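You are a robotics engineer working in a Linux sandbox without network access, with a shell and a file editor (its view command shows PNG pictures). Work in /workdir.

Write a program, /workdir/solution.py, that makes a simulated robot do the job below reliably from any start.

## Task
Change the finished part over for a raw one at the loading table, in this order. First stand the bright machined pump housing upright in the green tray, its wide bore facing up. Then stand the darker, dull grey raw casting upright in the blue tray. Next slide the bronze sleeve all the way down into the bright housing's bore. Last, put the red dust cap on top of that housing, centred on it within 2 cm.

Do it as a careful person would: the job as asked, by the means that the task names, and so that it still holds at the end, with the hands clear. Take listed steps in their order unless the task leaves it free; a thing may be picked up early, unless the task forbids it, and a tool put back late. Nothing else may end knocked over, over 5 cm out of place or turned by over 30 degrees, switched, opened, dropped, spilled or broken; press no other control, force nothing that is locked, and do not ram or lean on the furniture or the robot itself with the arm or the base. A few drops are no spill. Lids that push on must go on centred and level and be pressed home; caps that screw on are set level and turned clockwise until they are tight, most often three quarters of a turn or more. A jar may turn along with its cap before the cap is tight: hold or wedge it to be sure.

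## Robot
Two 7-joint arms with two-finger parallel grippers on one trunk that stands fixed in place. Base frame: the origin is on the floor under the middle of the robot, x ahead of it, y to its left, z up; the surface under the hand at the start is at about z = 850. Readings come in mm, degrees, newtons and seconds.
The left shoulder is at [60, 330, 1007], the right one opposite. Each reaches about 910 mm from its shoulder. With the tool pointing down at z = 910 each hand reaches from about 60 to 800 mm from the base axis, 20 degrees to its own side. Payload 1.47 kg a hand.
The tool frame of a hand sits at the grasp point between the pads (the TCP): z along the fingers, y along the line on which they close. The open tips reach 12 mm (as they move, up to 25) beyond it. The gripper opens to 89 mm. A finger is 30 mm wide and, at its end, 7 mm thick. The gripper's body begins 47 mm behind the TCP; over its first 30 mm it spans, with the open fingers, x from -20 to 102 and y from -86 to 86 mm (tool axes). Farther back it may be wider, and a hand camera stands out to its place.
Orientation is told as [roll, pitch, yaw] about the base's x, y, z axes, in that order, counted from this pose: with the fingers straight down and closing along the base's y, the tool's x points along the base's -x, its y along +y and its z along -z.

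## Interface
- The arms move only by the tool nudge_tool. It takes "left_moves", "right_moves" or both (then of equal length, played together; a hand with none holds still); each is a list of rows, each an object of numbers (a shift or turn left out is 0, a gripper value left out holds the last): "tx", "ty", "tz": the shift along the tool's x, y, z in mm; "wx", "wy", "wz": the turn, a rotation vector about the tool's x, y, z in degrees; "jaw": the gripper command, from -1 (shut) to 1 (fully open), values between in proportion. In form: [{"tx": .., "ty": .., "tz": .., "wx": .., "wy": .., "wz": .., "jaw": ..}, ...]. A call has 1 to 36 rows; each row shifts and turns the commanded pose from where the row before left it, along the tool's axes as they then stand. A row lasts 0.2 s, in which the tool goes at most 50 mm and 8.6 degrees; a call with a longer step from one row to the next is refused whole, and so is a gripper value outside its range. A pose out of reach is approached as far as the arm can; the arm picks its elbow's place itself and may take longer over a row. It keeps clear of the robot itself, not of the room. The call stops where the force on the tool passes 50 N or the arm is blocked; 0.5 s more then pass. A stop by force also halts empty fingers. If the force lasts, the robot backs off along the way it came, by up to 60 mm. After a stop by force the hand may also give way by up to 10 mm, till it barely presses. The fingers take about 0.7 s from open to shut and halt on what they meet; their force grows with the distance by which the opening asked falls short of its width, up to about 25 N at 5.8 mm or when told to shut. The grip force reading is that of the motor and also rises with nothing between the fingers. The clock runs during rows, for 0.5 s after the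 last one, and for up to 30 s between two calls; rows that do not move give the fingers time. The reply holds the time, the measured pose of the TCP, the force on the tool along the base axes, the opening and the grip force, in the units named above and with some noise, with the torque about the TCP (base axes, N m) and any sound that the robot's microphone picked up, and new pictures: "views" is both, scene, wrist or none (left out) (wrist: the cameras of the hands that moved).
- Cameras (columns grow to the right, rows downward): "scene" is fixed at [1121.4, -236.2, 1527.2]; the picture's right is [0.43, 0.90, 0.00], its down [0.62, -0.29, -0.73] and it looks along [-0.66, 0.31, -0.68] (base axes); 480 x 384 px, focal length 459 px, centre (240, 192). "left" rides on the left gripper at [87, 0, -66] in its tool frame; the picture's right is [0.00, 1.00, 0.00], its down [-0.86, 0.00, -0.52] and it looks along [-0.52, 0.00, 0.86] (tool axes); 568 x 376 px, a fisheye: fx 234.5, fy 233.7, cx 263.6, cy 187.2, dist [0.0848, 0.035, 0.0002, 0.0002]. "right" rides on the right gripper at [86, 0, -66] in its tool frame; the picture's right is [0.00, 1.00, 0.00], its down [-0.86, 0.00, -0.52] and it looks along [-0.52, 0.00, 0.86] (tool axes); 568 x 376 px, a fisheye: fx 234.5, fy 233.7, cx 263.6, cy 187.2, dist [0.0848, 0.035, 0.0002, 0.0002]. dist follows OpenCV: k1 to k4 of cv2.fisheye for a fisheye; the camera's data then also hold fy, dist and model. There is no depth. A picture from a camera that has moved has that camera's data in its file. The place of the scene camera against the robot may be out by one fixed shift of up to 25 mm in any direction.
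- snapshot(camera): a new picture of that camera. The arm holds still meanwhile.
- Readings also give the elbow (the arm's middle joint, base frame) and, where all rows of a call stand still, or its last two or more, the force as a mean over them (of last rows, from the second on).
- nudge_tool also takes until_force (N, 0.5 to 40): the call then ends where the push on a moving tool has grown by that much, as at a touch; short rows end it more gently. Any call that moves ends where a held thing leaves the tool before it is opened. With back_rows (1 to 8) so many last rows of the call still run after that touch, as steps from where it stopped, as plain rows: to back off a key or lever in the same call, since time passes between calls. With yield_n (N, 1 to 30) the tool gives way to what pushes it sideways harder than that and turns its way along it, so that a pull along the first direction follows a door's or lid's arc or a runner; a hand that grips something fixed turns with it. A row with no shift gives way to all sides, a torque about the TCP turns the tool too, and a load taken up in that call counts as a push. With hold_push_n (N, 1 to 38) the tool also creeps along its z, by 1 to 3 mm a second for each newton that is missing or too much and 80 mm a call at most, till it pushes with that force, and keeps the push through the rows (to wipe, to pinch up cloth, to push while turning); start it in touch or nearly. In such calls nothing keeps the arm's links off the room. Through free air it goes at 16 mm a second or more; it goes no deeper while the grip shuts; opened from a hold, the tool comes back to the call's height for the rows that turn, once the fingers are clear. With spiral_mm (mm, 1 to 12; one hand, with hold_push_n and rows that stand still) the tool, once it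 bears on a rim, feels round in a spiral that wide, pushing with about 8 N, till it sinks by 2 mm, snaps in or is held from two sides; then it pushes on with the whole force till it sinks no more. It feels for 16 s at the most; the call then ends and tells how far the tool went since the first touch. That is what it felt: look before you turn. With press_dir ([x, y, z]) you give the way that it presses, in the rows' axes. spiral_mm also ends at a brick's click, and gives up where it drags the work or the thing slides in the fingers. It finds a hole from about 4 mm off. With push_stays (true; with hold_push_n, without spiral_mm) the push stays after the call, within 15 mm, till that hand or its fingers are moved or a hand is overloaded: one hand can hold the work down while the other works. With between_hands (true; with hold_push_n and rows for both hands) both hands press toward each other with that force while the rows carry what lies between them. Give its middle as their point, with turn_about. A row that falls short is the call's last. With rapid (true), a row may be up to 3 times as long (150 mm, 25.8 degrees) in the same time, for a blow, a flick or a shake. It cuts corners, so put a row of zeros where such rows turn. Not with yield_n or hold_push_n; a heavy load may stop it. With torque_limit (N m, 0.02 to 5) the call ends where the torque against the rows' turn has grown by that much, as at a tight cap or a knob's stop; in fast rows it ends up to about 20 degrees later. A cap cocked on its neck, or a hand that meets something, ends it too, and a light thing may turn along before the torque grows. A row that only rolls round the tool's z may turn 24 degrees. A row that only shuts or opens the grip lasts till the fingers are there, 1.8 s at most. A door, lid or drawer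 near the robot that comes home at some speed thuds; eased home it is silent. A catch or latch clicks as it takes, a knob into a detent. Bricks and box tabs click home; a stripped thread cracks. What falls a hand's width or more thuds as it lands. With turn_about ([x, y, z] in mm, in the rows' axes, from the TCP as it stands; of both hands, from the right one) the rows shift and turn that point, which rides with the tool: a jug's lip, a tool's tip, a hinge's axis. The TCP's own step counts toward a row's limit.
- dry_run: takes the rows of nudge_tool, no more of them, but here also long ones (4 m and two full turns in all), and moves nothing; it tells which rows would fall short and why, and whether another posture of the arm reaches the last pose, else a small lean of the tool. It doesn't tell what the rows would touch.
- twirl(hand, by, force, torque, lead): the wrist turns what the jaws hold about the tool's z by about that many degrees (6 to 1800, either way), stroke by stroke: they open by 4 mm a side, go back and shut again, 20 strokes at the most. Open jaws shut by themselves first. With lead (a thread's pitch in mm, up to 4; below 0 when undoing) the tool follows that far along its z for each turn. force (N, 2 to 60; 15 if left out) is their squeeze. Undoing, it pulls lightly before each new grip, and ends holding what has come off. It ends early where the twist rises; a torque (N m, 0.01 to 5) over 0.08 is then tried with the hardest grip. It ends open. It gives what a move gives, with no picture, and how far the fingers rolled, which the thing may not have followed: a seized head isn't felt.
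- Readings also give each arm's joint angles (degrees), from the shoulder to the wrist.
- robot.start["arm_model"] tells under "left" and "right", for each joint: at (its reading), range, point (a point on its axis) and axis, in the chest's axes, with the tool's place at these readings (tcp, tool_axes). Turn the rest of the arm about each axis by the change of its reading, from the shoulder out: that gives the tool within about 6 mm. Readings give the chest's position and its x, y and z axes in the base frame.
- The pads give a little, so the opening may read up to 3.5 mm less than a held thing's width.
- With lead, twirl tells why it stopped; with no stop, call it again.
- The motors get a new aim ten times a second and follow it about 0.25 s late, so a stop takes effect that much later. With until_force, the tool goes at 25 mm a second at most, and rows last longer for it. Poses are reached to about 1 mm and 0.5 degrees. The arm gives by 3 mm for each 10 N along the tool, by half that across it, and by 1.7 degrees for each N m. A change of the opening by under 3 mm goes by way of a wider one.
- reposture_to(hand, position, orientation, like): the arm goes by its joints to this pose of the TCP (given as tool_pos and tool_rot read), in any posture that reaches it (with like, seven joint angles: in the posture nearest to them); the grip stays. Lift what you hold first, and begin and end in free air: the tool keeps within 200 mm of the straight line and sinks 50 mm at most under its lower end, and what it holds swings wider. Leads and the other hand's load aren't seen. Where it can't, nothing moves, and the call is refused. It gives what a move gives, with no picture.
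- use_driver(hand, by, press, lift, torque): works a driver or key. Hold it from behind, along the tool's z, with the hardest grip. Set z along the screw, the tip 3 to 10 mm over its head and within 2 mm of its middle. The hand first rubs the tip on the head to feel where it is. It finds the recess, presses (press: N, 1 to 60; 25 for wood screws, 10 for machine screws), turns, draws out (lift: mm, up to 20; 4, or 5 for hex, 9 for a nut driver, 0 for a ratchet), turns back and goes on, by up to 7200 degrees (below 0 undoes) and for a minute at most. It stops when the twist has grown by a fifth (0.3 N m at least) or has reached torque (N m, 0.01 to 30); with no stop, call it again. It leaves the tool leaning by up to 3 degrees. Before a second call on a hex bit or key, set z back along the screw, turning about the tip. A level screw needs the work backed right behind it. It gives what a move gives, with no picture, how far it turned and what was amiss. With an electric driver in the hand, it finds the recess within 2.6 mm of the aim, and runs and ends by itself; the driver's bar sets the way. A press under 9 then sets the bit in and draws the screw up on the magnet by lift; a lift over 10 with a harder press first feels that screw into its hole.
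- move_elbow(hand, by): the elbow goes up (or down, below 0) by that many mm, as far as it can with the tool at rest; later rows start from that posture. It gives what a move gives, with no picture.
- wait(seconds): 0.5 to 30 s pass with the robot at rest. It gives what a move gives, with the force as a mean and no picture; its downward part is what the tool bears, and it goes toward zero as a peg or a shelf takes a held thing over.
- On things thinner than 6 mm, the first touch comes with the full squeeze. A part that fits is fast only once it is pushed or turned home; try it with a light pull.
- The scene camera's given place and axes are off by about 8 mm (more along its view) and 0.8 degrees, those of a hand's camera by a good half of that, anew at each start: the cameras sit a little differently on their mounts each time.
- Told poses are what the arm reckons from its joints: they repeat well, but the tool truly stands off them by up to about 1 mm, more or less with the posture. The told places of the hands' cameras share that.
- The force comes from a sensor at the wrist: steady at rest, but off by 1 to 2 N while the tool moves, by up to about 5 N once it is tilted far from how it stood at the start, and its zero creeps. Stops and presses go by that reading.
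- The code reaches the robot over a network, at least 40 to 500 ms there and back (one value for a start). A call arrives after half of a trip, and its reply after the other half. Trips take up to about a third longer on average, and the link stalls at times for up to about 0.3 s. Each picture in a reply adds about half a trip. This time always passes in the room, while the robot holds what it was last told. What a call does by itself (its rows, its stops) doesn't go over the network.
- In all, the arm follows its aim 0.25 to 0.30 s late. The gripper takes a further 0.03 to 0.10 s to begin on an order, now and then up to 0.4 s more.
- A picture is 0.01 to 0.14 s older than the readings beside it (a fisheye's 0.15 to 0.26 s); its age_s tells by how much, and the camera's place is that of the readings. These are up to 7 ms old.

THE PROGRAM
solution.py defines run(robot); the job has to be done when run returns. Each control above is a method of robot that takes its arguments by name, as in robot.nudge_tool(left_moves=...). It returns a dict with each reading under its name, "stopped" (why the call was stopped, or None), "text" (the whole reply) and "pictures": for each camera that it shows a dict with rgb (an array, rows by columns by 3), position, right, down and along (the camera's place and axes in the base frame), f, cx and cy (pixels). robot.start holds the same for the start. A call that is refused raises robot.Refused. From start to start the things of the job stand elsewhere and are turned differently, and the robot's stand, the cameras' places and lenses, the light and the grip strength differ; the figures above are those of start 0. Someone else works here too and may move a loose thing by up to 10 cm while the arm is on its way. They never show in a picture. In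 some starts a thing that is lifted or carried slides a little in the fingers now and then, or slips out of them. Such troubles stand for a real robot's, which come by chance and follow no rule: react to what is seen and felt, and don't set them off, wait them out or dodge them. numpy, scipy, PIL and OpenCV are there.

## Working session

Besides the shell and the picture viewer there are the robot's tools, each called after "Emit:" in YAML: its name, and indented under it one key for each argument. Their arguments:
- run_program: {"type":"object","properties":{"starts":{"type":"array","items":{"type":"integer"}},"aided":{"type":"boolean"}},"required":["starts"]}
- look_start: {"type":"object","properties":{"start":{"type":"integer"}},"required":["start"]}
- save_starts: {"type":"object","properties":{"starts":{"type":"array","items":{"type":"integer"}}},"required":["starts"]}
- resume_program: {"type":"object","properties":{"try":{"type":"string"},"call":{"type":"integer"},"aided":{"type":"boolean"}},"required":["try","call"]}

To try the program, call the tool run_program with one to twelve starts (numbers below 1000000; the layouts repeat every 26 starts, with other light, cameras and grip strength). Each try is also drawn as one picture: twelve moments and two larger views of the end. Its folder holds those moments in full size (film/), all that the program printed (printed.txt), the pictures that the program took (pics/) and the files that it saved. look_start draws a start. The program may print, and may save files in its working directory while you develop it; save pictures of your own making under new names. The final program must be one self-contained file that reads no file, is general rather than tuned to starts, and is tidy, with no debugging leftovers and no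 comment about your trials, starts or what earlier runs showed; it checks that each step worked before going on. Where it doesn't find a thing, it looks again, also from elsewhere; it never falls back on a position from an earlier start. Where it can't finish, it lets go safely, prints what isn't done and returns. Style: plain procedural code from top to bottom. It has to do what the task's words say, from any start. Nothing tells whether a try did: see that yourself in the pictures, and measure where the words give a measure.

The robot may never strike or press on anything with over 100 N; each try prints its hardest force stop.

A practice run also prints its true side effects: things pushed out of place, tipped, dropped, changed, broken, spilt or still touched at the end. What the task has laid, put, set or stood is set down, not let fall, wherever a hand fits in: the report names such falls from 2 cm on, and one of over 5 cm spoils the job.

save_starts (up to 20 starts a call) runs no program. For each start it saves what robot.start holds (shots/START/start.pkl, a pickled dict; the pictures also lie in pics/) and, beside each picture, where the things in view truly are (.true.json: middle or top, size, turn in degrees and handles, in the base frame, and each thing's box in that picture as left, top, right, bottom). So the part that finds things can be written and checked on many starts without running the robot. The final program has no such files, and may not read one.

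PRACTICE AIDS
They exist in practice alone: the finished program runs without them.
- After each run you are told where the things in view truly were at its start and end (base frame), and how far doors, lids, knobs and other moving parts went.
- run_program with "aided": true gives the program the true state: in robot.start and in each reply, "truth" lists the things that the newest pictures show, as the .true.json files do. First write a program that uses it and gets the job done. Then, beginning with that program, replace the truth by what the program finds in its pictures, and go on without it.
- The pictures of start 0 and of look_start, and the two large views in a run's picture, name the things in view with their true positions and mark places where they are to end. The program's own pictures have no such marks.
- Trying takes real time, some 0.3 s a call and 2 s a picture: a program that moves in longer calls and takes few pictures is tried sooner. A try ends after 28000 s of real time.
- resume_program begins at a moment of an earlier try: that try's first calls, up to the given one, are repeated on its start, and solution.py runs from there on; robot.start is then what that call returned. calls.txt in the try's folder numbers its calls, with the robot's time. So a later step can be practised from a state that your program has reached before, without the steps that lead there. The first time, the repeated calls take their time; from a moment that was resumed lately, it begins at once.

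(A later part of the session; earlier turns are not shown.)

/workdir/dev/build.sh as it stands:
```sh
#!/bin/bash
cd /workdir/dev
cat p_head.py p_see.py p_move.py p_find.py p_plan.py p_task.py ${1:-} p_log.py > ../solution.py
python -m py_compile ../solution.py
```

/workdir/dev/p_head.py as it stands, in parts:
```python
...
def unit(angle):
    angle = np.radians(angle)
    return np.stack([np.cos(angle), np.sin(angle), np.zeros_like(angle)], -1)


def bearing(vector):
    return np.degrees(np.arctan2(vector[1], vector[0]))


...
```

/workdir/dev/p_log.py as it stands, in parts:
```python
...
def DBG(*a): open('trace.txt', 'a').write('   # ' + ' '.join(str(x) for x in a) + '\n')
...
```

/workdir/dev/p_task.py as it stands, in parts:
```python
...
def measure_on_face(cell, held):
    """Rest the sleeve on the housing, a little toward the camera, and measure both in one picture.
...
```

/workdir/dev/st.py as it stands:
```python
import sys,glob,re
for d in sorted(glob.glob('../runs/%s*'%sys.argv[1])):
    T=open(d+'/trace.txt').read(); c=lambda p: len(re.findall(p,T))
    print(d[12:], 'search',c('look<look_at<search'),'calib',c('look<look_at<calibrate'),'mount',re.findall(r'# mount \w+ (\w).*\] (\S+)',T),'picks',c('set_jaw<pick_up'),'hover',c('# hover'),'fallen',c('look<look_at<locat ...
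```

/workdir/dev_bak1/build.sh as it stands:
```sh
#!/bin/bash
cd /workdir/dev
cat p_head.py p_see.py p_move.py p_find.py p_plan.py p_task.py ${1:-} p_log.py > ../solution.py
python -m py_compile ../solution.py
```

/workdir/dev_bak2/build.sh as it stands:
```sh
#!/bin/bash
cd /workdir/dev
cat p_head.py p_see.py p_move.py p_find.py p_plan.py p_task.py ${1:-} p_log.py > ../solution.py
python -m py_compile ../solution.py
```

Emit:
run_program:
  starts: [112,113,114,115,116,117,118,119,120,121,122,123]

```text
start 112: the program ran to its end; ended at 323 s after 133 calls; force stops 0; side effects: none; picture: runs/027_start112/film.png
truly, at the start (base frame, mm): machined pump housing middle [544.0, -169.0, 898.0], turned -90.0 degrees; green parts tray top [630.0, 127.0, 854.0], turned -90.0 degrees; raw casting middle [557.0, 196.0, 898.0], turned -90.0 degrees; bronze sleeve middle [379.0, -190.0, 877.0], turned -51.0 degrees; dust cap middle [376.0, 156.0, 866.0], turned -81.0 degrees; parts tray middle [587.0, -208.0, 867.0], turned -90.0 degrees; parts tray middle [630.0, 127.0, 867.0], turned -90.0 degrees; sponge middle [430.0, 350.0, 866.0]; hex key middle [650.0, -483.0, 852.0], turned -78.0 degrees; left table drawer middle [482.0, 140.0, 726.0], slid to 0.0 (shut 0.0, open 320.0)
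truly, at the end (base frame, mm): machined pump housing middle [564.0, 55.0, 898.0], turned -105.0 degrees; green parts tray top [630.0, 127.0, 854.0], turned -90.0 degrees; raw casting middle [541.0, -157.0, 898.0], turned -30.0 degrees; blue parts tray top [587.0, -208.0, 854.0], turned -90.0 degrees; bronze sleeve middle [567.0, 55.0, 917.0], turned -51.0 degrees; No 1 housing's bore top [567.0, 55.0, 888.0], turned -111.0 degrees; dust cap middle [567.0, 55.0, 960.0], turned -65.0 degrees; chip brush middle [450.0, 500.0, 859.0], turned -90.0 degrees; sponge middle [430.0, 350.0, 866.0]; pin gauge middle [665.0, -609.0, 893.0], turned -90.0 degrees; right table drawer middle [482.0, -510.0, 726.0], slid to 0.0 (shut 0.0, open 320.0); hex key middle [650.0, -483.0, 852.0], turned -78.0 degrees; tool holder middle [380.0, -955.0, 937.0], turned -90.0 degrees
truly, parts that move: left table drawer slides from 0 (shut) to 320 (open) mm: 0 at the start, 0 to 0 on the way, 0 at the end; right table drawer slides from 0 (shut) to 320 (open) mm: 0 at the start, 0 to 0 on the way, 0 at the end
Done.

start 113: the program ran to its end; ended at 307 s after 122 calls; force stops 0; side effects: none; picture: runs/027_start113/film.png
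truly, at the start (base frame, mm): machined pump housing middle [544.0, -158.0, 898.0], turned -90.0 degrees; green parts tray top [630.0, 138.0, 854.0], turned -90.0 degrees; raw casting middle [557.0, 207.0, 898.0], turned -90.0 degrees; bronze sleeve middle [376.0, -176.0, 877.0], turned 43.0 degrees; dust cap middle [397.0, 117.0, 866.0], turned -53.0 degrees; parts tray middle [587.0, -197.0, 867.0], turned -90.0 degrees; parts tray middle [630.0, 138.0, 867.0], turned -90.0 degrees; sponge middle [430.0, 400.0, 866.0]
truly, at the end (base frame, mm): machined pump housing middle [675.0, 86.0, 898.0], turned -121.0 degrees; green parts tray top [630.0, 138.0, 854.0], turned -90.0 degrees; raw casting middle [539.0, -143.0, 898.0], turned -45.0 degrees; blue parts tray top [587.0, -197.0, 854.0], turned -90.0 degrees; bronze sleeve middle [678.0, 86.0, 917.0], turned 28.0 degrees; No 1 housing's bore top [678.0, 86.0, 888.0], turned -127.0 degrees; dust cap middle [678.0, 85.0, 960.0], turned -26.0 degrees; chip brush middle [450.0, 550.0, 859.0], turned -90.0 degrees; sponge middle [430.0, 400.0, 866.0]; pin gauge middle [665.0, -598.0, 893.0], turned -90.0 degrees; pin gauge middle [665.0, -630.0, 893.0], turned -90.0 degrees; hex key middle [650.0, -472.0, 852.0], turned -78.0 degrees; pin gauge middle [665.0, -662.0, 893.0], turned -90.0 degrees; right table drawer middle [482.0, -460.0, 726.0], slid to 0.0 (shut 0.0, open 320.0)
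truly, parts that move: right table drawer slides from 0 (shut) to 320 (open) mm: 0 at the start, 0 to 0 on the way, 0 at the end; left table drawer slides from 0 (shut) to 320 (open) mm: 0 at the start, 0 to 0 on the way, 0 at the end
Done.

start 114: the program ran to its end; ended at 366 s after 139 calls; force stops 0; side effects: none; picture: runs/027_start114/film.png
truly, at the start (base frame, mm): machined pump housing middle [494.0, -65.0, 898.0], turned -90.0 degrees; green parts tray top [580.0, 231.0, 854.0], turned -90.0 degrees; raw casting middle [507.0, 300.0, 898.0], turned -90.0 degrees; bronze sleeve middle [320.0, -63.0, 877.0], turned 105.0 degrees; dust cap middle [330.0, 162.0, 866.0], turned 169.0 degrees; sponge middle [380.0, 400.0, 866.0]; parts tray middle [537.0, -104.0, 867.0], turned -90.0 degrees; parts tray middle [580.0, 231.0, 867.0], turned -90.0 degrees; chip brush middle [400.0, 550.0, 859.0], turned -90.0 degrees; left table drawer middle [432.0, 190.0, 726.0], slid to 0.0 (shut 0.0, open 320.0); hex key middle [600.0, -379.0, 852.0], turned -78.0 degrees
truly, at the end (base frame, mm): machined pump housing middle [626.0, 177.0, 898.0], turned -77.0 degrees; green parts tray top [580.0, 231.0, 854.0], turned -90.0 degrees; raw casting middle [552.0, -68.0, 898.0], turned -91.0 degrees; blue parts tray top [537.0, -104.0, 854.0], turned -90.0 degrees; bronze sleeve middle [628.0, 179.0, 917.0], turned 105.0 degrees; No 1 housing's bore top [628.0, 179.0, 888.0], turned -83.0 degrees; dust cap middle [628.0, 179.0, 960.0], turned 166.0 degrees; chip brush middle [400.0, 550.0, 859.0], turned -90.0 degrees; sponge middle [380.0, 400.0, 866.0]; pin gauge middle [615.0, -569.0, 893.0], turned -90.0 degrees; tool holder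 middle [330.0, -905.0, 937.0], turned -90.0 degrees; pin gauge middle [615.0, -537.0, 893.0], turned -90.0 degrees; pin gauge middle [615.0, -601.0, 893.0], turned -90.0 degrees; pin gauge middle [615.0, -505.0, 893.0], turned -90.0 degrees; pin gauge middle [615.0, -633.0, 893.0], turned -90.0 degrees; pin gauge block middle [615.0, -569.0, 865.0], turned -90.0 degrees
truly, parts that move: left table drawer slides from 0 (shut) to 320 (open) mm: 0 at the start, 0 to 0 on the way, 0 at the end; right table drawer slides from 0 (shut) to 320 (open) mm: 0 at the start, 0 to 0 on the way, 0 at the end
Done.

start 115: the program ran to its end; ended at 285 s after 127 calls; force stops 0; side effects: none; picture: runs/027_start115/film.png
truly, at the start (base frame, mm): machined pump housing middle [544.0, -2.0, 898.0], turned -90.0 degrees; green parts tray top [630.0, 294.0, 854.0], turned -90.0 degrees; raw casting middle [557.0, 363.0, 898.0], turned -90.0 degrees; blue parts tray top [587.0, -41.0, 854.0], turned -90.0 degrees; bronze sleeve middle [362.0, -117.0, 877.0], turned -11.0 degrees; dust cap middle [394.0, 245.0, 866.0], turned 158.0 degrees; parts tray middle [587.0, -41.0, 867.0], turned -90.0 degrees; sponge middle [430.0, 450.0, 866.0]; parts tray middle [630.0, 294.0, 867.0], turned -90.0 degrees
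truly, at the end (base frame, mm): machined pump housing middle [675.0, 243.0, 898.0], turned -91.0 degrees; green parts tray top [630.0, 294.0, 854.0], turned -90.0 degrees; raw casting middle [555.0, -77.0, 898.0], turned -91.0 degrees; blue parts tray top [587.0, -41.0, 854.0], turned -90.0 degrees; bronze sleeve middle [678.0, 244.0, 917.0], turned -10.0 degrees; No 1 housing's bore top [677.0, 244.0, 888.0], turned -97.0 degrees; dust cap middle [678.0, 245.0, 960.0], turned 163.0 degrees; chip brush middle [450.0, 600.0, 859.0], turned -90.0 degrees; sponge middle [430.0, 450.0, 866.0]; tool holder middle [380.0, -855.0, 937.0], turned -90.0 degrees; tool holder middle [520.0, -855.0, 945.0], turned -90.0 degrees; tool holder rack middle [485.0, -855.0, 881.0], turned 0.0 degrees; pin gauge middle [665.0, -570.0, 893.0], turned -90.0 degrees; pin gauge middle [665.0, -538.0, 893.0], turned -90.0 degrees; pin gauge middle [665.0, -506.0, 893.0], turned -90.0 degrees; pin gauge middle [665.0, -474.0, 893.0], turned -90.0 degrees
truly, parts that move: right table drawer slides from 0 (shut) to 320 (open) mm: 0 at the start, 0 to 0 on the way, 0 at the end; left table drawer slides from 0 (shut) to 320 (open) mm: 0 at the start, 0 to 0 on the way, 0 at the end
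Done.

start 116: the program ran to its end; ended at 326 s after 134 calls; force stops 0; side effects: none; picture: runs/027_start116/film.png
truly, at the start (base frame, mm): machined pump housing middle [544.0, -128.0, 898.0], turned -90.0 degrees; green parts tray top [630.0, 168.0, 854.0], turned -90.0 degrees; raw casting middle [557.0, 237.0, 898.0], turned -90.0 degrees; blue parts tray top [587.0, -167.0, 854.0], turned -90.0 degrees; bronze sleeve middle [366.0, 73.0, 877.0], turned -10.0 degrees; No 1 housing's bore top [547.0, -127.0, 888.0], turned -96.0 degrees; dust cap middle [394.0, 234.0, 866.0], turned -14.0 degrees; sponge middle [430.0, 400.0, 866.0]; parts tray middle [630.0, 168.0, 867.0], turned -90.0 degrees; parts tray middle [587.0, -167.0, 867.0], turned -90.0 degrees; left table drawer middle [482.0, 190.0, 726.0], slid to 0.0 (shut 0.0, open 320.0); chip brush middle [450.0, 550.0, 859.0], turned -90.0 degrees
truly, at the end (base frame, mm): machined pump housing middle [674.0, 118.0, 898.0], turned -136.0 degrees; green parts tray top [630.0, 168.0, 854.0], turned -90.0 degrees; raw casting middle [539.0, -115.0, 898.0], turned -74.0 degrees; blue parts tray top [587.0, -167.0, 854.0], turned -90.0 degrees; bronze sleeve middle [677.0, 117.0, 917.0], turned -10.0 degrees; No 1 housing's bore top [677.0, 117.0, 888.0], turned -142.0 degrees; dust cap middle [677.0, 117.0, 960.0], turned -14.0 degrees; chip brush middle [450.0, 550.0, 859.0], turned -90.0 degrees; sponge middle [430.0, 400.0, 866.0]; pin gauge middle [665.0, -568.0, 893.0], turned -90.0 degrees; right table drawer middle [482.0, -460.0, 726.0], slid to 0.0 (shut 0.0, open 320.0)
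truly, parts that move: left table drawer slides from 0 (shut) to 320 (open) mm: 0 at the start, 0 to 0 on the way, 0 at the end; right table drawer slides from 0 (shut) to 320 (open) mm: 0 at the start, 0 to 0 on the way, 0 at the end
Done.

start 117: the program ran to its end; ended at 326 s after 129 calls; force stops 0; side effects: none; picture: runs/027_start117/film.png
truly, at the start (base frame, mm): machined pump housing middle [594.0, -282.0, 898.0], turned -90.0 degrees; green parts tray top [680.0, 14.0, 854.0], turned -90.0 degrees; raw casting middle [607.0, 83.0, 898.0], turned -90.0 degrees; bronze sleeve middle [414.0, -192.0, 877.0], turned 17.0 degrees; No 1 housing's bore top [597.0, -281.0, 888.0], turned -96.0 degrees; dust cap middle [451.0, 80.0, 866.0], turned -23.0 degrees; sponge middle [480.0, 350.0, 866.0]; parts tray middle [637.0, -321.0, 867.0], turned -90.0 degrees; parts tray middle [680.0, 14.0, 867.0], turned -90.0 degrees; left table drawer middle [532.0, 140.0, 726.0], slid to 0.0 (shut 0.0, open 320.0)
truly, at the end (base frame, mm): machined pump housing middle [615.0, -59.0, 898.0], turned -105.0 degrees; green parts tray top [680.0, 14.0, 854.0], turned -90.0 degrees; raw casting middle [604.0, -359.0, 898.0], turned -75.0 degrees; blue parts tray top [637.0, -321.0, 854.0], turned -90.0 degrees; bronze sleeve middle [618.0, -58.0, 917.0], turned 17.0 degrees; No 1 housing's bore top [618.0, -58.0, 888.0], turned -111.0 degrees; dust cap middle [617.0, -59.0, 960.0], turned -24.0 degrees; chip brush middle [500.0, 500.0, 859.0], turned -90.0 degrees; sponge middle [480.0, 350.0, 866.0]
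truly, parts that move: left table drawer slides from 0 (shut) to 320 (open) mm: 0 at the start, 0 to 0 on the way, 0 at the end; right table drawer slides from 0 (shut) to 320 (open) mm: 0 at the start, 0 to 0 on the way, 0 at the end
Done.

start 118: the program ran to its end; ended at 344 s after 144 calls; force stops 0; side effects: none; picture: runs/027_start118/film.png
truly, at the start (base frame, mm): machined pump housing middle [494.0, -101.0, 898.0], turned -90.0 degrees; green parts tray top [580.0, 195.0, 854.0], turned -90.0 degrees; raw casting middle [507.0, 264.0, 898.0], turned -90.0 degrees; bronze sleeve middle [327.0, 2.0, 877.0], turned 25.0 degrees; dust cap middle [362.0, 221.0, 866.0], turned 119.0 degrees; parts tray middle [537.0, -140.0, 867.0], turned -90.0 degrees; sponge middle [380.0, 350.0, 866.0]; parts tray middle [580.0, 195.0, 867.0], turned -90.0 degrees; chip brush middle [400.0, 500.0, 859.0], turned -90.0 degrees; left table drawer middle [432.0, 140.0, 726.0], slid to 0.0 (shut 0.0, open 320.0)
truly, at the end (base frame, mm): machined pump housing middle [625.0, 141.0, 898.0], turned -158.0 degrees; green parts tray top [580.0, 195.0, 854.0], turned -90.0 degrees; raw casting middle [535.0, -104.0, 898.0], turned -92.0 degrees; blue parts tray top [537.0, -137.0, 854.0], turned -90.0 degrees; bronze sleeve middle [627.0, 139.0, 917.0], turned 25.0 degrees; No 1 housing's bore top [627.0, 139.0, 888.0], turned -164.0 degrees; dust cap middle [627.0, 139.0, 960.0], turned 120.0 degrees; chip brush middle [400.0, 500.0, 859.0], turned -90.0 degrees; sponge middle [380.0, 350.0, 866.0]; pin gauge middle [615.0, -573.0, 893.0], turned -90.0 degrees; pin gauge middle [615.0, -541.0, 893.0], turned -90.0 degrees; pin gauge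 middle [615.0, -605.0, 893.0], turned -90.0 degrees; pin gauge middle [615.0, -637.0, 893.0], turned -90.0 degrees; pin gauge middle [615.0, -669.0, 893.0], turned -90.0 degrees; pin gauge block middle [615.0, -605.0, 865.0], turned -90.0 degrees; right table drawer middle [432.0, -510.0, 726.0], slid to 0.0 (shut 0.0, open 320.0)
truly, parts that move: left table drawer slides from 0 (shut) to 320 (open) mm: 0 at the start, 0 to 0 on the way, 0 at the end; right table drawer slides from 0 (shut) to 320 (open) mm: 0 at the start, 0 to 0 on the way, 0 at the end
The housing slipped on the way.
Done.

start 119: the program ran to its end; ended at 326 s after 136 calls; force stops 0; side effects: none; picture: runs/027_start119/film.png
truly, at the start (base frame, mm): machined pump housing middle [543.0, -186.0, 898.0], turned -90.0 degrees; green parts tray top [629.0, 110.0, 854.0], turned -90.0 degrees; raw casting middle [556.0, 179.0, 898.0], turned -90.0 degrees; blue parts tray top [586.0, -225.0, 854.0], turned -90.0 degrees; bronze sleeve middle [336.0, -356.0, 877.0], turned -82.0 degrees; dust cap middle [419.0, 265.0, 866.0], turned -166.0 degrees; parts tray middle [586.0, -225.0, 867.0], turned -90.0 degrees; parts tray middle [629.0, 110.0, 867.0], turned -90.0 degrees; sponge middle [380.0, 400.0, 866.0]; left table drawer middle [432.0, 190.0, 726.0], slid to 0.0 (shut 0.0, open 320.0)
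truly, at the end (base frame, mm): machined pump housing middle [627.0, 58.0, 898.0], turned 180.0 degrees; raw casting middle [540.0, -174.0, 898.0], turned -16.0 degrees; blue parts tray top [586.0, -225.0, 854.0], turned -90.0 degrees; bronze sleeve middle [628.0, 55.0, 917.0], turned -127.0 degrees; No 1 housing's bore top [628.0, 55.0, 888.0], turned 174.0 degrees; dust cap middle [628.0, 55.0, 960.0], turned 161.0 degrees; chip brush middle [400.0, 550.0, 859.0], turned -90.0 degrees; sponge middle [380.0, 400.0, 866.0]; tool holder middle [330.0, -905.0, 937.0], turned -90.0 degrees; right table drawer middle [432.0, -460.0, 726.0], slid to 0.0 (shut 0.0, open 320.0); tool holder rack middle [435.0, -905.0, 881.0], turned 0.0 degrees; hex key middle [649.0, -500.0, 852.0], turned -78.0 degrees
truly, parts that move: left table drawer slides from 0 (shut) to 320 (open) mm: 0 at the start, 0 to 0 on the way, 0 at the end; right table drawer slides from 0 (shut) to 320 (open) mm: 0 at the start, 0 to 0 on the way, 0 at the end
The cap slipped on the way.
Done.

start 120: the program ran to its end; ended at 413 s after 176 calls; force stops 0; side effects: none; picture: runs/027_start120/film.png
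truly, at the start (base frame, mm): machined pump housing middle [705.0, -136.0, 898.0], turned -90.0 degrees; green parts tray top [791.0, 160.0, 854.0], turned -90.0 degrees; raw casting middle [718.0, 229.0, 898.0], turned -90.0 degrees; blue parts tray top [748.0, -175.0, 854.0], turned -90.0 degrees; bronze sleeve middle [472.0, 45.0, 877.0], turned -50.0 degrees; No 1 housing's bore top [708.0, -135.0, 888.0], turned -96.0 degrees; dust cap middle [522.0, 274.0, 866.0], turned -121.0 degrees; tool holder middle [380.0, -855.0, 937.0], turned -90.0 degrees; tool holder middle [520.0, -855.0, 945.0], turned -90.0 degrees; tool holder rack middle [485.0, -855.0, 881.0], turned 0.0 degrees; tool holder middle [590.0, -855.0, 949.0], turned -90.0 degrees; sponge middle [430.0, 450.0, 866.0]
truly, at the end (base frame, mm): machined pump housing middle [729.0, 86.0, 898.0], turned -1.0 degrees; green parts tray top [791.0, 160.0, 854.0], turned -90.0 degrees; raw casting middle [699.0, -226.0, 898.0], turned -166.0 degrees; blue parts tray top [748.0, -175.0, 854.0], turned -90.0 degrees; No 1 housing's bore top [728.0, 89.0, 888.0], turned -7.0 degrees; dust cap middle [729.0, 89.0, 960.0], turned 161.0 degrees; chip brush middle [450.0, 600.0, 859.0], turned -90.0 degrees; sponge middle [430.0, 450.0, 866.0]; tool holder middle [380.0, -855.0, 937.0], turned -90.0 degrees; tool holder rack middle [485.0, -855.0, 881.0], turned 0.0 degrees
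truly, parts that move: left table drawer slides from 0 (shut) to 320 (open) mm: 0 at the start, 0 to 0 on the way, 0 at the end
Done.

start 121: the program ran to its end; ended at 370 s after 134 calls; force stops 0; side effects: none; picture: runs/027_start121/film.png
truly, at the start (base frame, mm): machined pump housing middle [594.0, 12.0, 898.0], turned -90.0 degrees; green parts tray top [680.0, 308.0, 854.0], turned -90.0 degrees; raw casting middle [607.0, 377.0, 898.0], turned -90.0 degrees; bronze sleeve middle [430.0, 74.0, 877.0], turned 90.0 degrees; dust cap middle [430.0, 271.0, 866.0], turned -104.0 degrees; sponge middle [480.0, 450.0, 866.0]; parts tray middle [637.0, -27.0, 867.0], turned -90.0 degrees; parts tray middle [680.0, 308.0, 867.0], turned -90.0 degrees; chip brush middle [500.0, 600.0, 859.0], turned -90.0 degrees; left table drawer middle [532.0, 240.0, 726.0], slid to 0.0 (shut 0.0, open 320.0)
truly, at the end (base frame, mm): machined pump housing middle [695.0, 256.0, 898.0], turned -61.0 degrees; green parts tray top [680.0, 308.0, 854.0], turned -90.0 degrees; raw casting middle [604.0, 28.0, 898.0], turned -91.0 degrees; blue parts tray top [637.0, -27.0, 854.0], turned -90.0 degrees; bronze sleeve middle [697.0, 258.0, 917.0], turned 91.0 degrees; No 1 housing's bore top [697.0, 258.0, 888.0], turned -67.0 degrees; dust cap middle [697.0, 257.0, 960.0], turned -179.0 degrees; chip brush middle [500.0, 600.0, 859.0], turned -90.0 degrees; sponge middle [480.0, 450.0, 866.0]; tool holder rack middle [535.0, -855.0, 881.0], turned 0.0 degrees
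truly, parts that move: left table drawer slides from 0 (shut) to 320 (open) mm: 0 at the start, 0 to 0 on the way, 0 at the end
Done.

start 122: the program ran to its end; ended at 323 s after 123 calls; force stops 0; side effects: none; picture: runs/027_start122/film.png
truly, at the start (base frame, mm): machined pump housing middle [494.0, -232.0, 898.0], turned -90.0 degrees; green parts tray top [580.0, 64.0, 854.0], turned -90.0 degrees; raw casting middle [507.0, 133.0, 898.0], turned -90.0 degrees; bronze sleeve middle [318.0, -325.0, 877.0], turned -127.0 degrees; dust cap middle [337.0, 140.0, 866.0], turned 162.0 degrees; parts tray middle [537.0, -271.0, 867.0], turned -90.0 degrees; parts tray middle [580.0, 64.0, 867.0], turned -90.0 degrees; sponge middle [380.0, 400.0, 866.0]; right table drawer middle [432.0, -460.0, 726.0], slid to 0.0 (shut 0.0, open 320.0); left table drawer middle [432.0, 190.0, 726.0], slid to 0.0 (shut 0.0, open 320.0); hex key middle [600.0, -546.0, 852.0], turned -78.0 degrees
truly, at the end (base frame, mm): machined pump housing middle [608.0, 8.0, 898.0], turned -120.0 degrees; green parts tray top [580.0, 64.0, 854.0], turned -90.0 degrees; raw casting middle [504.0, -238.0, 898.0], turned -120.0 degrees; blue parts tray top [537.0, -271.0, 854.0], turned -90.0 degrees; bronze sleeve middle [611.0, 8.0, 917.0], turned 173.0 degrees; No 1 housing's bore top [611.0, 8.0, 888.0], turned -126.0 degrees; dust cap middle [610.0, 8.0, 960.0], turned 164.0 degrees; chip brush middle [400.0, 550.0, 859.0], turned -90.0 degrees; sponge middle [380.0, 400.0, 866.0]; tool holder middle [330.0, -905.0, 937.0], turned -90.0 degrees; hex key middle [600.0, -546.0, 852.0], turned -78.0 degrees; pin gauge middle [615.0, -704.0, 893.0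], turned -90.0 degrees; pin gauge middle [615.0, -736.0, 893.0], turned -90.0 degrees; tool holder middle [470.0, -905.0, 945.0], turned -90.0 degrees; right table drawer middle [432.0, -460.0, 726.0], slid to 0.0 (shut 0.0, open 320.0); tool holder rack middle [435.0, -905.0, 881.0], turned 0.0 degrees
truly, parts that move: right table drawer slides from 0 (shut) to 320 (open) mm: 0 at the start, 0 to 0 on the way, 0 at the end; left table drawer slides from 0 (shut) to 320 (open) mm: 0 at the start, 0 to 0 on the way, 0 at the end
Done.

start 123: the program ran to its end; ended at 310 s after 123 calls; force stops 0; side effects: none; picture: runs/027_start123/film.png
truly, at the start (base frame, mm): machined pump housing middle [544.0, -157.0, 898.0], turned -90.0 degrees; green parts tray top [630.0, 139.0, 854.0], turned -90.0 degrees; raw casting middle [557.0, 208.0, 898.0], turned -90.0 degrees; bronze sleeve middle [377.0, -192.0, 877.0], turned -113.0 degrees; dust cap middle [409.0, 105.0, 866.0], turned -40.0 degrees; parts tray middle [587.0, -196.0, 867.0], turned -90.0 degrees; parts tray middle [630.0, 139.0, 867.0], turned -90.0 degrees; sponge middle [430.0, 400.0, 866.0]
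truly, at the end (base frame, mm): machined pump housing middle [675.0, 87.0, 898.0], turned -121.0 degrees; green parts tray top [630.0, 139.0, 854.0], turned -90.0 degrees; raw casting middle [540.0, -145.0, 898.0], turned -45.0 degrees; blue parts tray top [587.0, -196.0, 854.0], turned -90.0 degrees; bronze sleeve middle [678.0, 87.0, 917.0], turned -142.0 degrees; No 1 housing's bore top [678.0, 87.0, 888.0], turned -127.0 degrees; dust cap middle [678.0, 87.0, 960.0], turned -25.0 degrees; chip brush middle [450.0, 550.0, 859.0], turned -90.0 degrees; sponge middle [430.0, 400.0, 866.0]; tool holder middle [380.0, -905.0, 937.0], turned -90.0 degrees; pin gauge middle [665.0, -597.0, 893.0], turned -90.0 degrees; pin gauge middle [665.0, -629.0, 893.0], turned -90.0 degrees; pin gauge middle [665.0, -661.0, 893.0], turned -90.0 degrees; hex key middle [650.0, -471.0, 852.0], turned -78.0 degrees; right table drawer middle [482.0, -460.0, 726.0], slid to 0.0 (shut 0.0, open 320.0)
truly, parts that move: right table drawer slides from 0 (shut) to 320 (open) mm: 0 at the start, 0 to 0 on the way, 0 at the end; left table drawer slides from 0 (shut) to 320 (open) mm: 0 at the start, 0 to 0 on the way, 0 at the end
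Done.
```

```bash
cd /workdir/dev; python st.py 027 | tr -d "'"
```

```text
start112 search 1 calib 10 mount [(s, 0.34), (c, 0.23)] picks 4 hover 4 fallen 0 face 2 slid 1 low [0.8, 0.7] press [1.3] cap [-0.2] Done.
start113 search 1 calib 10 mount [(s, 0.34), (c, 0.36)] picks 4 hover 4 fallen 0 face 1 slid 2 low [0.6, 0.6] press [1.8] cap [0.2] Done.
start114 search 2 calib 10 mount [(s, 0.30), (c, 0.27)] picks 4 hover 4 fallen 0 face 2 slid 1 low [6.2, 0.3] press [2.2] cap [0.4] Done.
start115 search 1 calib 10 mount [(s, 0.35), (c, 0.23)] picks 4 hover 5 fallen 0 face 1 slid 2 low [0.1, 5.5] press [3.2] cap [1.6] Done.
start116 search 1 calib 10 mount [(s, 0.29), (c, 0.18)] picks 4 hover 4 fallen 0 face 2 slid 2 low [0.1, 0.5] press [1.8] cap [0.5] Done.
start117 search 1 calib 10 mount [(s, 0.28), (c, 0.27)] picks 4 hover 5 fallen 0 face 1 slid 1 low [0.8, 0.6] press [1.9] cap [0.1] Done.
start118 search 3 calib 10 mount [(s, 0.42), (c, 0.23)] picks 5 hover 5 fallen 0 face 1 slid 1 low [0.9, -0.2] press [2.2] cap [0.1] The housing slipped on the way.|Done.
start119 search 1 calib 10 mount [(s, 0.30), (c, 0.24)] picks 5 hover 5 fallen 0 face 1 slid 3 low [0.2, 0.8] press [2.2] cap [0.1] The cap slipped on the way.|Done.
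start120 search 3 calib 10 mount [(s, 0.27), (c, 0.18)] picks 7 hover 7 fallen 0 face 1 slid 2 low [1.0, 0.7, 0.9, 1.2] press [1.7] cap [0.1] Done.
start121 search 1 calib 10 mount [(s, 0.35), (c, 0.21)] picks 4 hover 4 fallen 0 face 1 slid 13 low [0.5, 0.5] press [2.2] cap [-0.5] Done.
start122 search 1 calib 10 mount [(s, 0.27), (c, 0.22)] picks 4 hover 4 fallen 0 face 1 slid 1 low [1.0, 1.6] press [2.0] cap [-0.3] Done.
start123 search 1 calib 10 mount [(s, 0.33), (c, 0.16)] picks 4 hover 4 fallen 0 face 1 slid 3 low [0.4, 1.0] press [2.0] cap [0.4] Done.
```

```bash
cd /workdir/dev; for s in 027_start121 026_start104; do echo $s; grep -E '# (plan sleeve|on face|dip|wall|straight|slid|on housing sl|pressed|held sleeve)' ../runs/$s/trace.txt | sed -E 's/ +/ /g' | cut -c1-140; done; grep -E '# (plan|on housing|pressed)' ../runs/027_start120/trace.txt | sed -E 's/ +/ /g' | cut -c1-140
```

```text
027_start121
 # plan sleeve left cost 13 [427.2 74.1 895.3] [0. 8. 0.] [696.6 257.1 996. ] [0. 8. 0.]
 # held sleeve [8.4 2.8 1.3 1.9 0.6 0.8 0.5] moved [-0.5 -0.3 -0.2] tilt [-0.1 -0. ] at [428.5 73.5 918.8]
 # held sleeve [6.4 3.4 3. 1. 0.9 0.5 0.7] moved [ 0.4 -0.4 0.3] tilt [-1.1 -0.5] at [ 627.4 256. 1018.5]
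 # on face H [695.7 257.6 942. ] [47.6] 0.97 S [-3.4 0.1 45.5] [36.9] 0.98 expected [-3.6 0. 45.1]
 # dip [-0.1 -3. 1. ]
 # wall [ 0. -0.9 -1.1] F [ 1.3 -3.4 2.2]
 # straight [-1.1 0.1 -2. ] F [-3.2 -1.3 4.6]
 # slid [0. 0. 0.] [-0.9 0.2 -2. ] F [-4.4 -1.1 2.6]
 # slid [ 0. 1.5 -0. ] [-1. 0.4 -1.9] F [-4.6 -1.1 3.6]
 # slid [-0. -3. 0.] [ 0.6 0.4 -1.9] F [-1.9 -1.2 3.7]
 # slid [ 0. 1.5 -0. ] [-0.2 0.5 -2. ] F [-0.6 -0.9 2.5]
 # slid [ 1.5 -0. 0. ] [-0.3 0.5 -2.2] F [ 0.8 -0.6 2.8]
 # slid [-3. 0. -0.] [-0. 0.2 -2.8] F [-0.1 -1.5 2.7]
 # slid [ 1.5 -0. 0. ] [ 0.1 0.4 -2.9] F [ 0.6 -0.5 2.8]
 # slid [ 0. 1.5 -0. ] [-0.5 0.3 -3. ] F [-2.7 0.1 3.3]
 # slid [-0. -3. 0.] [ 1.1 0.4 -3.1] F [ 2.8 -0.8 2.9]
 # slid [ 0. 1.5 -0. ] [ 0.3 0.4 -3.2] F [ 0.1 -0.4 2.4]
 # slid [ 1.5 -0. 0. ] [-0. 0.4 -3.7] F [1. 0. 3.1]
 # slid [-3. 0. -0.] [ 0.4 0.3 -4. ] F [ 3.1 -1.1 3.4]
 # slid [ 1.5 -0. 0. ] [ 0.6 0.4 -4.3] F [ 0.5 -1.1 2.8]
 # on housing sleeve (array([-1.3, 0.9, 48.8]), array([-0.2, 0.3]), 0.8777777777777778)
 # pressed home 2.2
026_start104
 # plan sleeve left cost 13 [ 378.3 -124.6 895. ] [ 0. 8. -0.1] [678.9 172.3 996. ] [0. 8. 0.]
 # held sleeve [8.4 4.6 3.1 1.3 0.9 0.3 0.6] moved [-1.2 -0.2 -1.4] tilt [ 0.8 -0.1] at [ 379.5 -125.8 917.4]
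 # held sleeve [7.5 8. 3.3 1.8 1.6 0.5 0.5] moved [-1.7 -0.1 -1.8] tilt [ 1. -0.1] at [ 606.3 172.3 1015.1]
 # on face H [678.4 172.4 942. ] [47.5] 1.00 S [-3. 0.3 45.1] [36.9] 1.00 expected [-3.4 0. 45. ]
 # dip [-0.4 -2.5 1.4]
 # wall [-0.4 -0.7 -1.2] F [ 2.4 -2.7 3.1]
 # straight [-1.1 0.3 -2.4] F [-0.1 -0.1 6.1]
 # slid [0. 0. 0.] [-0.6 0.1 -3.7] F [ 0.7 -0.1 2.2]
 # slid [-0. 1.5 0. ] [-1. 0.3 -5.6] F [-1.2 0.2 3.4]
 # slid [ 0. -3. -0.] [ 0.6 0.3 -7.1] F [ 2.9 -0.8 2.1]
 # slid [-0. 1.5 0. ] [-0.4 0.2 -8.2] F [-0.2 -0.1 2.4]
 # slid [1.5 0. 0. ] [ 0.1 0.3 -11.2] F [-1.2 0.3 3.3]
 # slid [0. 0. 0.] [ 0.1 0.3 -11.2] F [-1. 0.4 3. ]
 # slid [-3. -0. -0.] [ -1.3 0.1 -19.2] F [-5.5 -0.1 3.3]
 # slid [0. 0. 0.] [ -1.2 0.1 -19.3] F [-5.4 0.6 3.6]
 # slid [1.5 0. 0. ] [ -1.1 0.2 -24.6] F [-5.9 1.7 3.5]
 # on housing sleeve (array([-1.2, 0.9, 1.5]), array([-0.1, 0.5]), 0.9388888888888889)
 # pressed home 2.9
 # plan housing
 # plan housing right cost 37 [ 681.8 -167.9 934. ] [-38. -0. 0.] [472. -90. 938.] [-23. -0. 0.]
 # plan housing left cost 104 [489.4 -52.8 930. ] [-24. -0. 0.] [729. 88.4 942. ] [51. -0. 0.]
 # plan casting
 # plan casting left cost 42 [693.5 259.7 934. ] [42. -0. 0.] [472. -90. 938.] [-33. -0. 0.]
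 # plan casting right cost 14 [ 455.3 -124.4 930. ] [-25. -0. 0.] [ 701.7 -226. 942. ] [-25. -0. 0.]
 # plan sleeve left cost 27 [467.5 46.5 896.8] [-20. 16. 0.] [728. 89.2 996. ] [-20. 16. 0.]
 # on housing sleeve (array([0. , 0.2, 1.3]), array([0.1, 0.6]), 0.9444444444444444)
 # pressed home 1.7
 # plan cap left cost 31 [518.6 267.6 894.6] [60. 16. 0.] [728.1 88.9 955.7] [-15. 16. 0.]
 # plan cap left cost 31 [479.3 220.7 894.6] [56. 16. 0.] [728.1 88.9 955.7] [-19. 16. -0.]
 # on housing cap (array([ 0.2, -0.6, 15.9]), array([ 0., -0.]), 0.8777777777777778)
```

View /workdir/runs/027_start120/film.png

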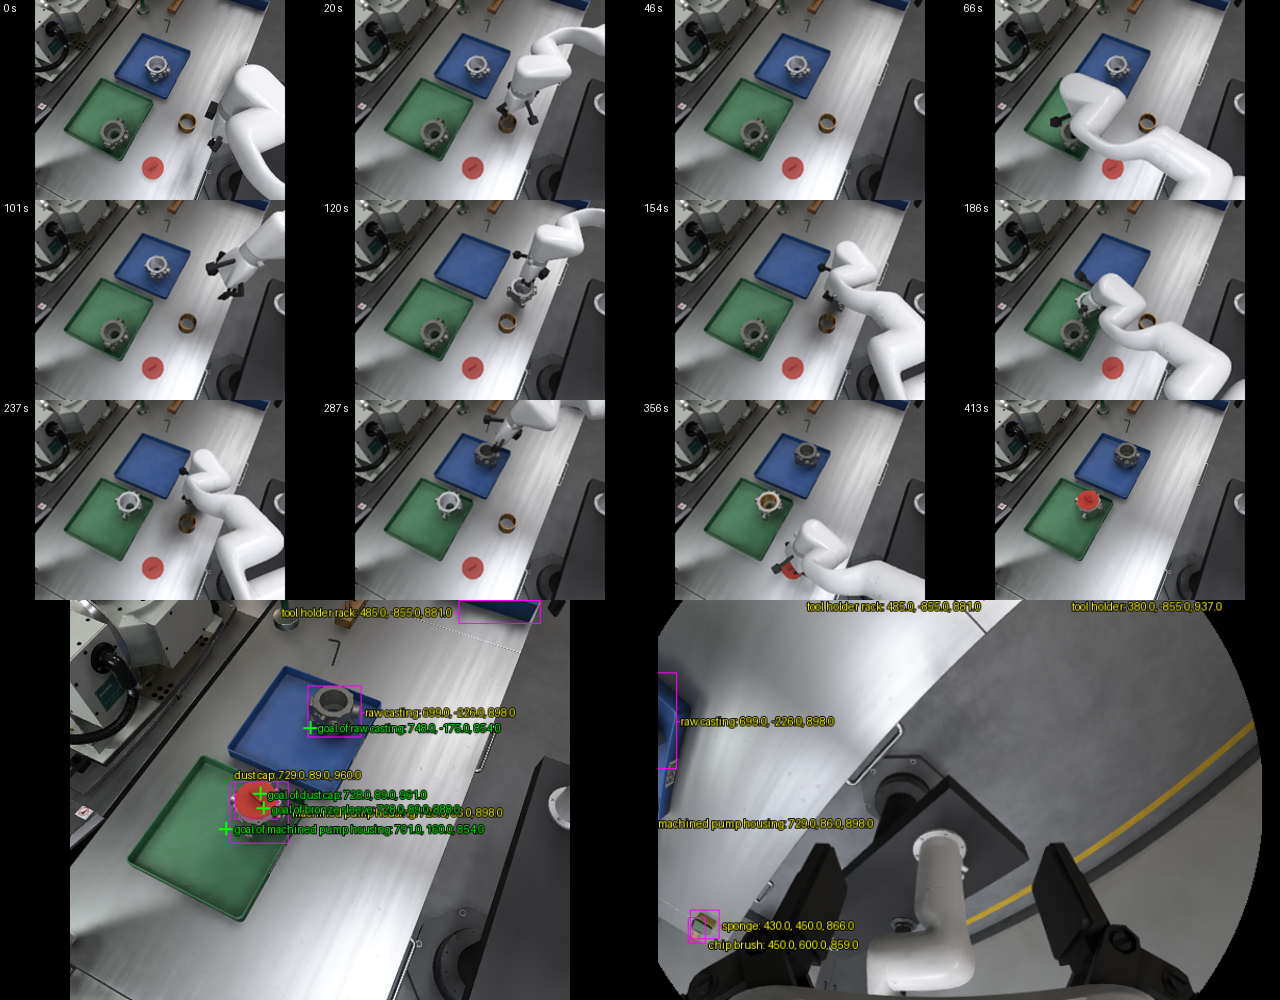

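```bash
cd /workdir/dev; cat > x_abc.py <<'E'

_DID = set()
def once(k):
    if k in _DID: return False
    _DID.add(k); return True
_sib = start_in_bore
def start_in_bore(cell, held):
    if once('A'):
        DBG('INJECT sleeve left on face')
        return measure_on_face(cell, held)
    return _sib(cell, held)
_bth = bring_to_housing
def bring_to_housing(cell, name):
    if once('B' + name):
        h = cell['things']['housing']; m = cell['trays']['green']['middle']
        h['centre'] = h['centre'] + (90 if name == 'sleeve' else 60) * unit(bearing(m - h['centre']) + (20 if name == 'sleeve' else -30))
        DBG('INJECT belief', h['centre'])
    return _bth(cell, name)
_lower = lower
def lower(cell, held, goal, force=4.0):
    if held['name'] == 'cap' and once('C'):
        DBG('INJECT cap off')
        goal = goal + 22 * unit(200.0)
    return _lower(cell, held, goal, force)
E
./build.sh x_abc.py
```

```text
(no output)
```

Emit:
run_program:
  starts: [3,9,10,16]
  aided: true

```text
start 3: the program ran to its end; ended at 658 s after 269 calls; force stops 0; side effects: none; picture: runs/028_start3/film.png
truly, at the start (base frame, mm): machined pump housing middle [562.0, -186.0, 898.0], turned -90.0 degrees; green parts tray top [649.0, 110.0, 854.0], turned -90.0 degrees; raw casting middle [576.0, 179.0, 898.0], turned -90.0 degrees; blue parts tray top [605.0, -225.0, 854.0], turned -90.0 degrees; bronze sleeve middle [424.0, -141.0, 877.0], turned -90.0 degrees; dust cap middle [437.0, 143.0, 866.0], turned 165.0 degrees; parts tray middle [649.0, 110.0, 867.0], turned -90.0 degrees; parts tray middle [605.0, -225.0, 867.0], turned -90.0 degrees; sponge middle [480.0, 400.0, 866.0]
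truly, at the end (base frame, mm): machined pump housing middle [583.0, 41.0, 898.0], turned -107.0 degrees; green parts tray top [649.0, 110.0, 854.0], turned -90.0 degrees; raw casting middle [557.0, -175.0, 898.0], turned -17.0 degrees; blue parts tray top [605.0, -225.0, 854.0], turned -90.0 degrees; bronze sleeve middle [586.0, 41.0, 917.0], turned -46.0 degrees; No 1 housing's bore top [586.0, 41.0, 888.0], turned -113.0 degrees; dust cap middle [587.0, 41.0, 960.0], turned 160.0 degrees; chip brush middle [500.0, 550.0, 859.0], turned -90.0 degrees; sponge middle [480.0, 400.0, 866.0]
truly, parts that move: right table drawer slides from 0 (shut) to 320 (open) mm: 0 at the start, 0 to 0 on the way, 0 at the end; left table drawer slides from 0 (shut) to 320 (open) mm: 0 at the start, 0 to 0 on the way, 0 at the end
The housing slipped on the way.
Done.

start 9: the program ran to its end; ended at 613 s after 213 calls; force stops 0; side effects: none; picture: runs/028_start9/film.png
truly, at the start (base frame, mm): machined pump housing middle [544.0, -158.0, 898.0], turned -90.0 degrees; green parts tray top [630.0, 138.0, 854.0], turned -90.0 degrees; raw casting middle [557.0, 207.0, 898.0], turned -90.0 degrees; blue parts tray top [587.0, -197.0, 854.0], turned -90.0 degrees; bronze sleeve middle [376.0, -176.0, 877.0], turned 43.0 degrees; dust cap middle [397.0, 117.0, 866.0], turned -53.0 degrees; parts tray middle [587.0, -197.0, 867.0], turned -90.0 degrees; sponge middle [430.0, 400.0, 866.0]; parts tray middle [630.0, 138.0, 867.0], turned -90.0 degrees
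truly, at the end (base frame, mm): machined pump housing middle [674.0, 86.0, 898.0], turned -121.0 degrees; green parts tray top [630.0, 138.0, 854.0], turned -90.0 degrees; raw casting middle [537.0, -145.0, 898.0], turned -43.0 degrees; blue parts tray top [587.0, -197.0, 854.0], turned -90.0 degrees; bronze sleeve middle [680.0, 93.0, 966.0], turned 41.0 degrees; No 1 housing's bore top [677.0, 86.0, 888.0], turned -127.0 degrees; dust cap middle [397.0, 117.0, 866.0], turned -53.0 degrees; chip brush middle [450.0, 550.0, 859.0], turned -90.0 degrees; sponge middle [430.0, 400.0, 866.0]; pin gauge middle [665.0, -598.0, 893.0], turned -90.0 degrees; hex key middle [650.0, -472.0, 852.0], turned -78.0 degrees; right table drawer middle [482.0, -460.0, 726.0], slid to 0.0 (shut 0.0, open 320.0)
truly, parts that move: right table drawer slides from 0 (shut) to 320 (open) mm: 0 at the start, 0 to 0 on the way, 0 at the end; left table drawer slides from 0 (shut) to 320 (open) mm: 0 at the start, 0 to 0 on the way, 0 at the end
The casting slipped on the way.
The housing is not to be found.
Not done: the sleeve in the bore; the cap on the housing; the last check that the casting is still in its tray

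start 10: the program ran to its end; ended at 704 s after 267 calls; force stops 0; side effects: none; picture: runs/028_start10/film.png
truly, at the start (base frame, mm): machined pump housing middle [494.0, -65.0, 898.0], turned -90.0 degrees; green parts tray top [580.0, 231.0, 854.0], turned -90.0 degrees; raw casting middle [507.0, 300.0, 898.0], turned -90.0 degrees; blue parts tray top [537.0, -104.0, 854.0], turned -90.0 degrees; bronze sleeve middle [320.0, -63.0, 877.0], turned 105.0 degrees; No 1 housing's bore top [497.0, -64.0, 888.0], turned -96.0 degrees; dust cap middle [330.0, 162.0, 866.0], turned 169.0 degrees; sponge middle [380.0, 400.0, 866.0]; parts tray middle [580.0, 231.0, 867.0], turned -90.0 degrees; parts tray middle [537.0, -104.0, 867.0], turned -90.0 degrees; left table drawer middle [432.0, 190.0, 726.0], slid to 0.0 (shut 0.0, open 320.0); chip brush middle [400.0, 550.0, 859.0], turned -90.0 degrees
truly, at the end (base frame, mm): machined pump housing middle [626.0, 176.0, 898.0], turned -92.0 degrees; green parts tray top [580.0, 231.0, 854.0], turned -90.0 degrees; raw casting middle [505.0, -122.0, 898.0], turned -99.0 degrees; blue parts tray top [537.0, -104.0, 854.0], turned -90.0 degrees; bronze sleeve middle [629.0, 177.0, 917.0], turned 105.0 degrees; No 1 housing's bore top [629.0, 177.0, 888.0], turned -98.0 degrees; dust cap middle [629.0, 176.0, 960.0], turned 166.0 degrees; chip brush middle [400.0, 550.0, 859.0], turned -90.0 degrees; sponge middle [380.0, 400.0, 866.0]; pin gauge middle [615.0, -569.0, 893.0], turned -90.0 degrees; pin gauge middle [615.0, -537.0, 893.0], turned -90.0 degrees; tool holder middle [330.0, -905.0, 937.0], turned -90.0 degrees; pin gauge middle [615.0, -601.0, 893.0], turned -90.0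 degrees; pin gauge middle [615.0, -505.0, 893.0], turned -90.0 degrees; pin gauge middle [615.0, -633.0, 893.0], turned -90.0 degrees; pin gauge block middle [615.0, -569.0, 865.0], turned -90.0 degrees
truly, parts that move: left table drawer slides from 0 (shut) to 320 (open) mm: 0 at the start, 0 to 0 on the way, 0 at the end
The casting slipped on the way.
Done.

start 16: the program ran to its end; ended at 713 s after 248 calls; force stops 0; side effects: none; picture: runs/028_start16/film.png
truly, at the start (base frame, mm): machined pump housing middle [705.0, -136.0, 898.0], turned -90.0 degrees; green parts tray top [791.0, 160.0, 854.0], turned -90.0 degrees; raw casting middle [718.0, 229.0, 898.0], turned -90.0 degrees; blue parts tray top [748.0, -175.0, 854.0], turned -90.0 degrees; bronze sleeve middle [472.0, 45.0, 877.0], turned -50.0 degrees; No 1 housing's bore top [708.0, -135.0, 888.0], turned -96.0 degrees; dust cap middle [522.0, 274.0, 866.0], turned -121.0 degrees; tool holder middle [380.0, -855.0, 937.0], turned -90.0 degrees; tool holder middle [520.0, -855.0, 945.0], turned -90.0 degrees; tool holder rack middle [485.0, -855.0, 881.0], turned 0.0 degrees; tool holder middle [590.0, -855.0, 949.0], turned -90.0 degrees; sponge middle [430.0, 450.0, 866.0]
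truly, at the end (base frame, mm): machined pump housing middle [729.0, 88.0, 898.0], turned -1.0 degrees; green parts tray top [791.0, 160.0, 854.0], turned -90.0 degrees; raw casting middle [700.0, -226.0, 898.0], turned -167.0 degrees; blue parts tray top [748.0, -175.0, 854.0], turned -90.0 degrees; bronze sleeve middle [721.0, 94.0, 966.0], turned -53.0 degrees; No 1 housing's bore top [728.0, 91.0, 888.0], turned -7.0 degrees; dust cap middle [522.0, 274.0, 866.0], turned -121.0 degrees; chip brush middle [450.0, 600.0, 859.0], turned -90.0 degrees; sponge middle [430.0, 450.0, 866.0]; tool holder middle [380.0, -855.0, 937.0], turned -90.0 degrees; tool holder rack middle [485.0, -855.0, 881.0], turned 0.0 degrees
truly, parts that move: left table drawer slides from 0 (shut) to 320 (open) mm: 0 at the start, 0 to 0 on the way, 0 at the end
The housing is not to be found.
Not done: the sleeve in the bore; the cap on the housing; the last check that the casting is still in its tray
```

```bash
cd /workdir/dev; python st.py 028 | tr -d "'"
```

```text
start10 search 2 calib 10 mount [(s, 0.39), (c, 0.22)] picks 9 hover 9 fallen 18 face 2 slid 14 low [-0.2, 1.2] press [2.1] cap [0.1, 0.5] The casting slipped on the way.|Done.
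start16 search 18 calib 10 mount [(s, 0.33), (c, 0.17)] picks 5 hover 5 fallen 22 face 1 slid 13 low [0.7, 0.4, 1.4, 1.1] press [] cap [] be found.|Not done: the sleeve in the bore; the cap on the housing; the last check that the casting is still in its tray
start3 search 1 calib 10 mount [(s, 0.33), (c, 0.19)] picks 9 hover 9 fallen 12 face 2 slid 14 low [0.9, 4.7] press [54.3, 54.4, 54.2, 54.2, 1.9] cap [0.1, 0.0] The housing slipped on the way.|Done.
start9 search 19 calib 10 mount [(s, 0.28), (c, 0.28)] picks 4 hover 4 fallen 16 face 1 slid 13 low [0.4, 1.1] press [] cap [] be found.|Not done: the sleeve in the bore; the cap on the housing; the last check that the casting is still in its tray
```

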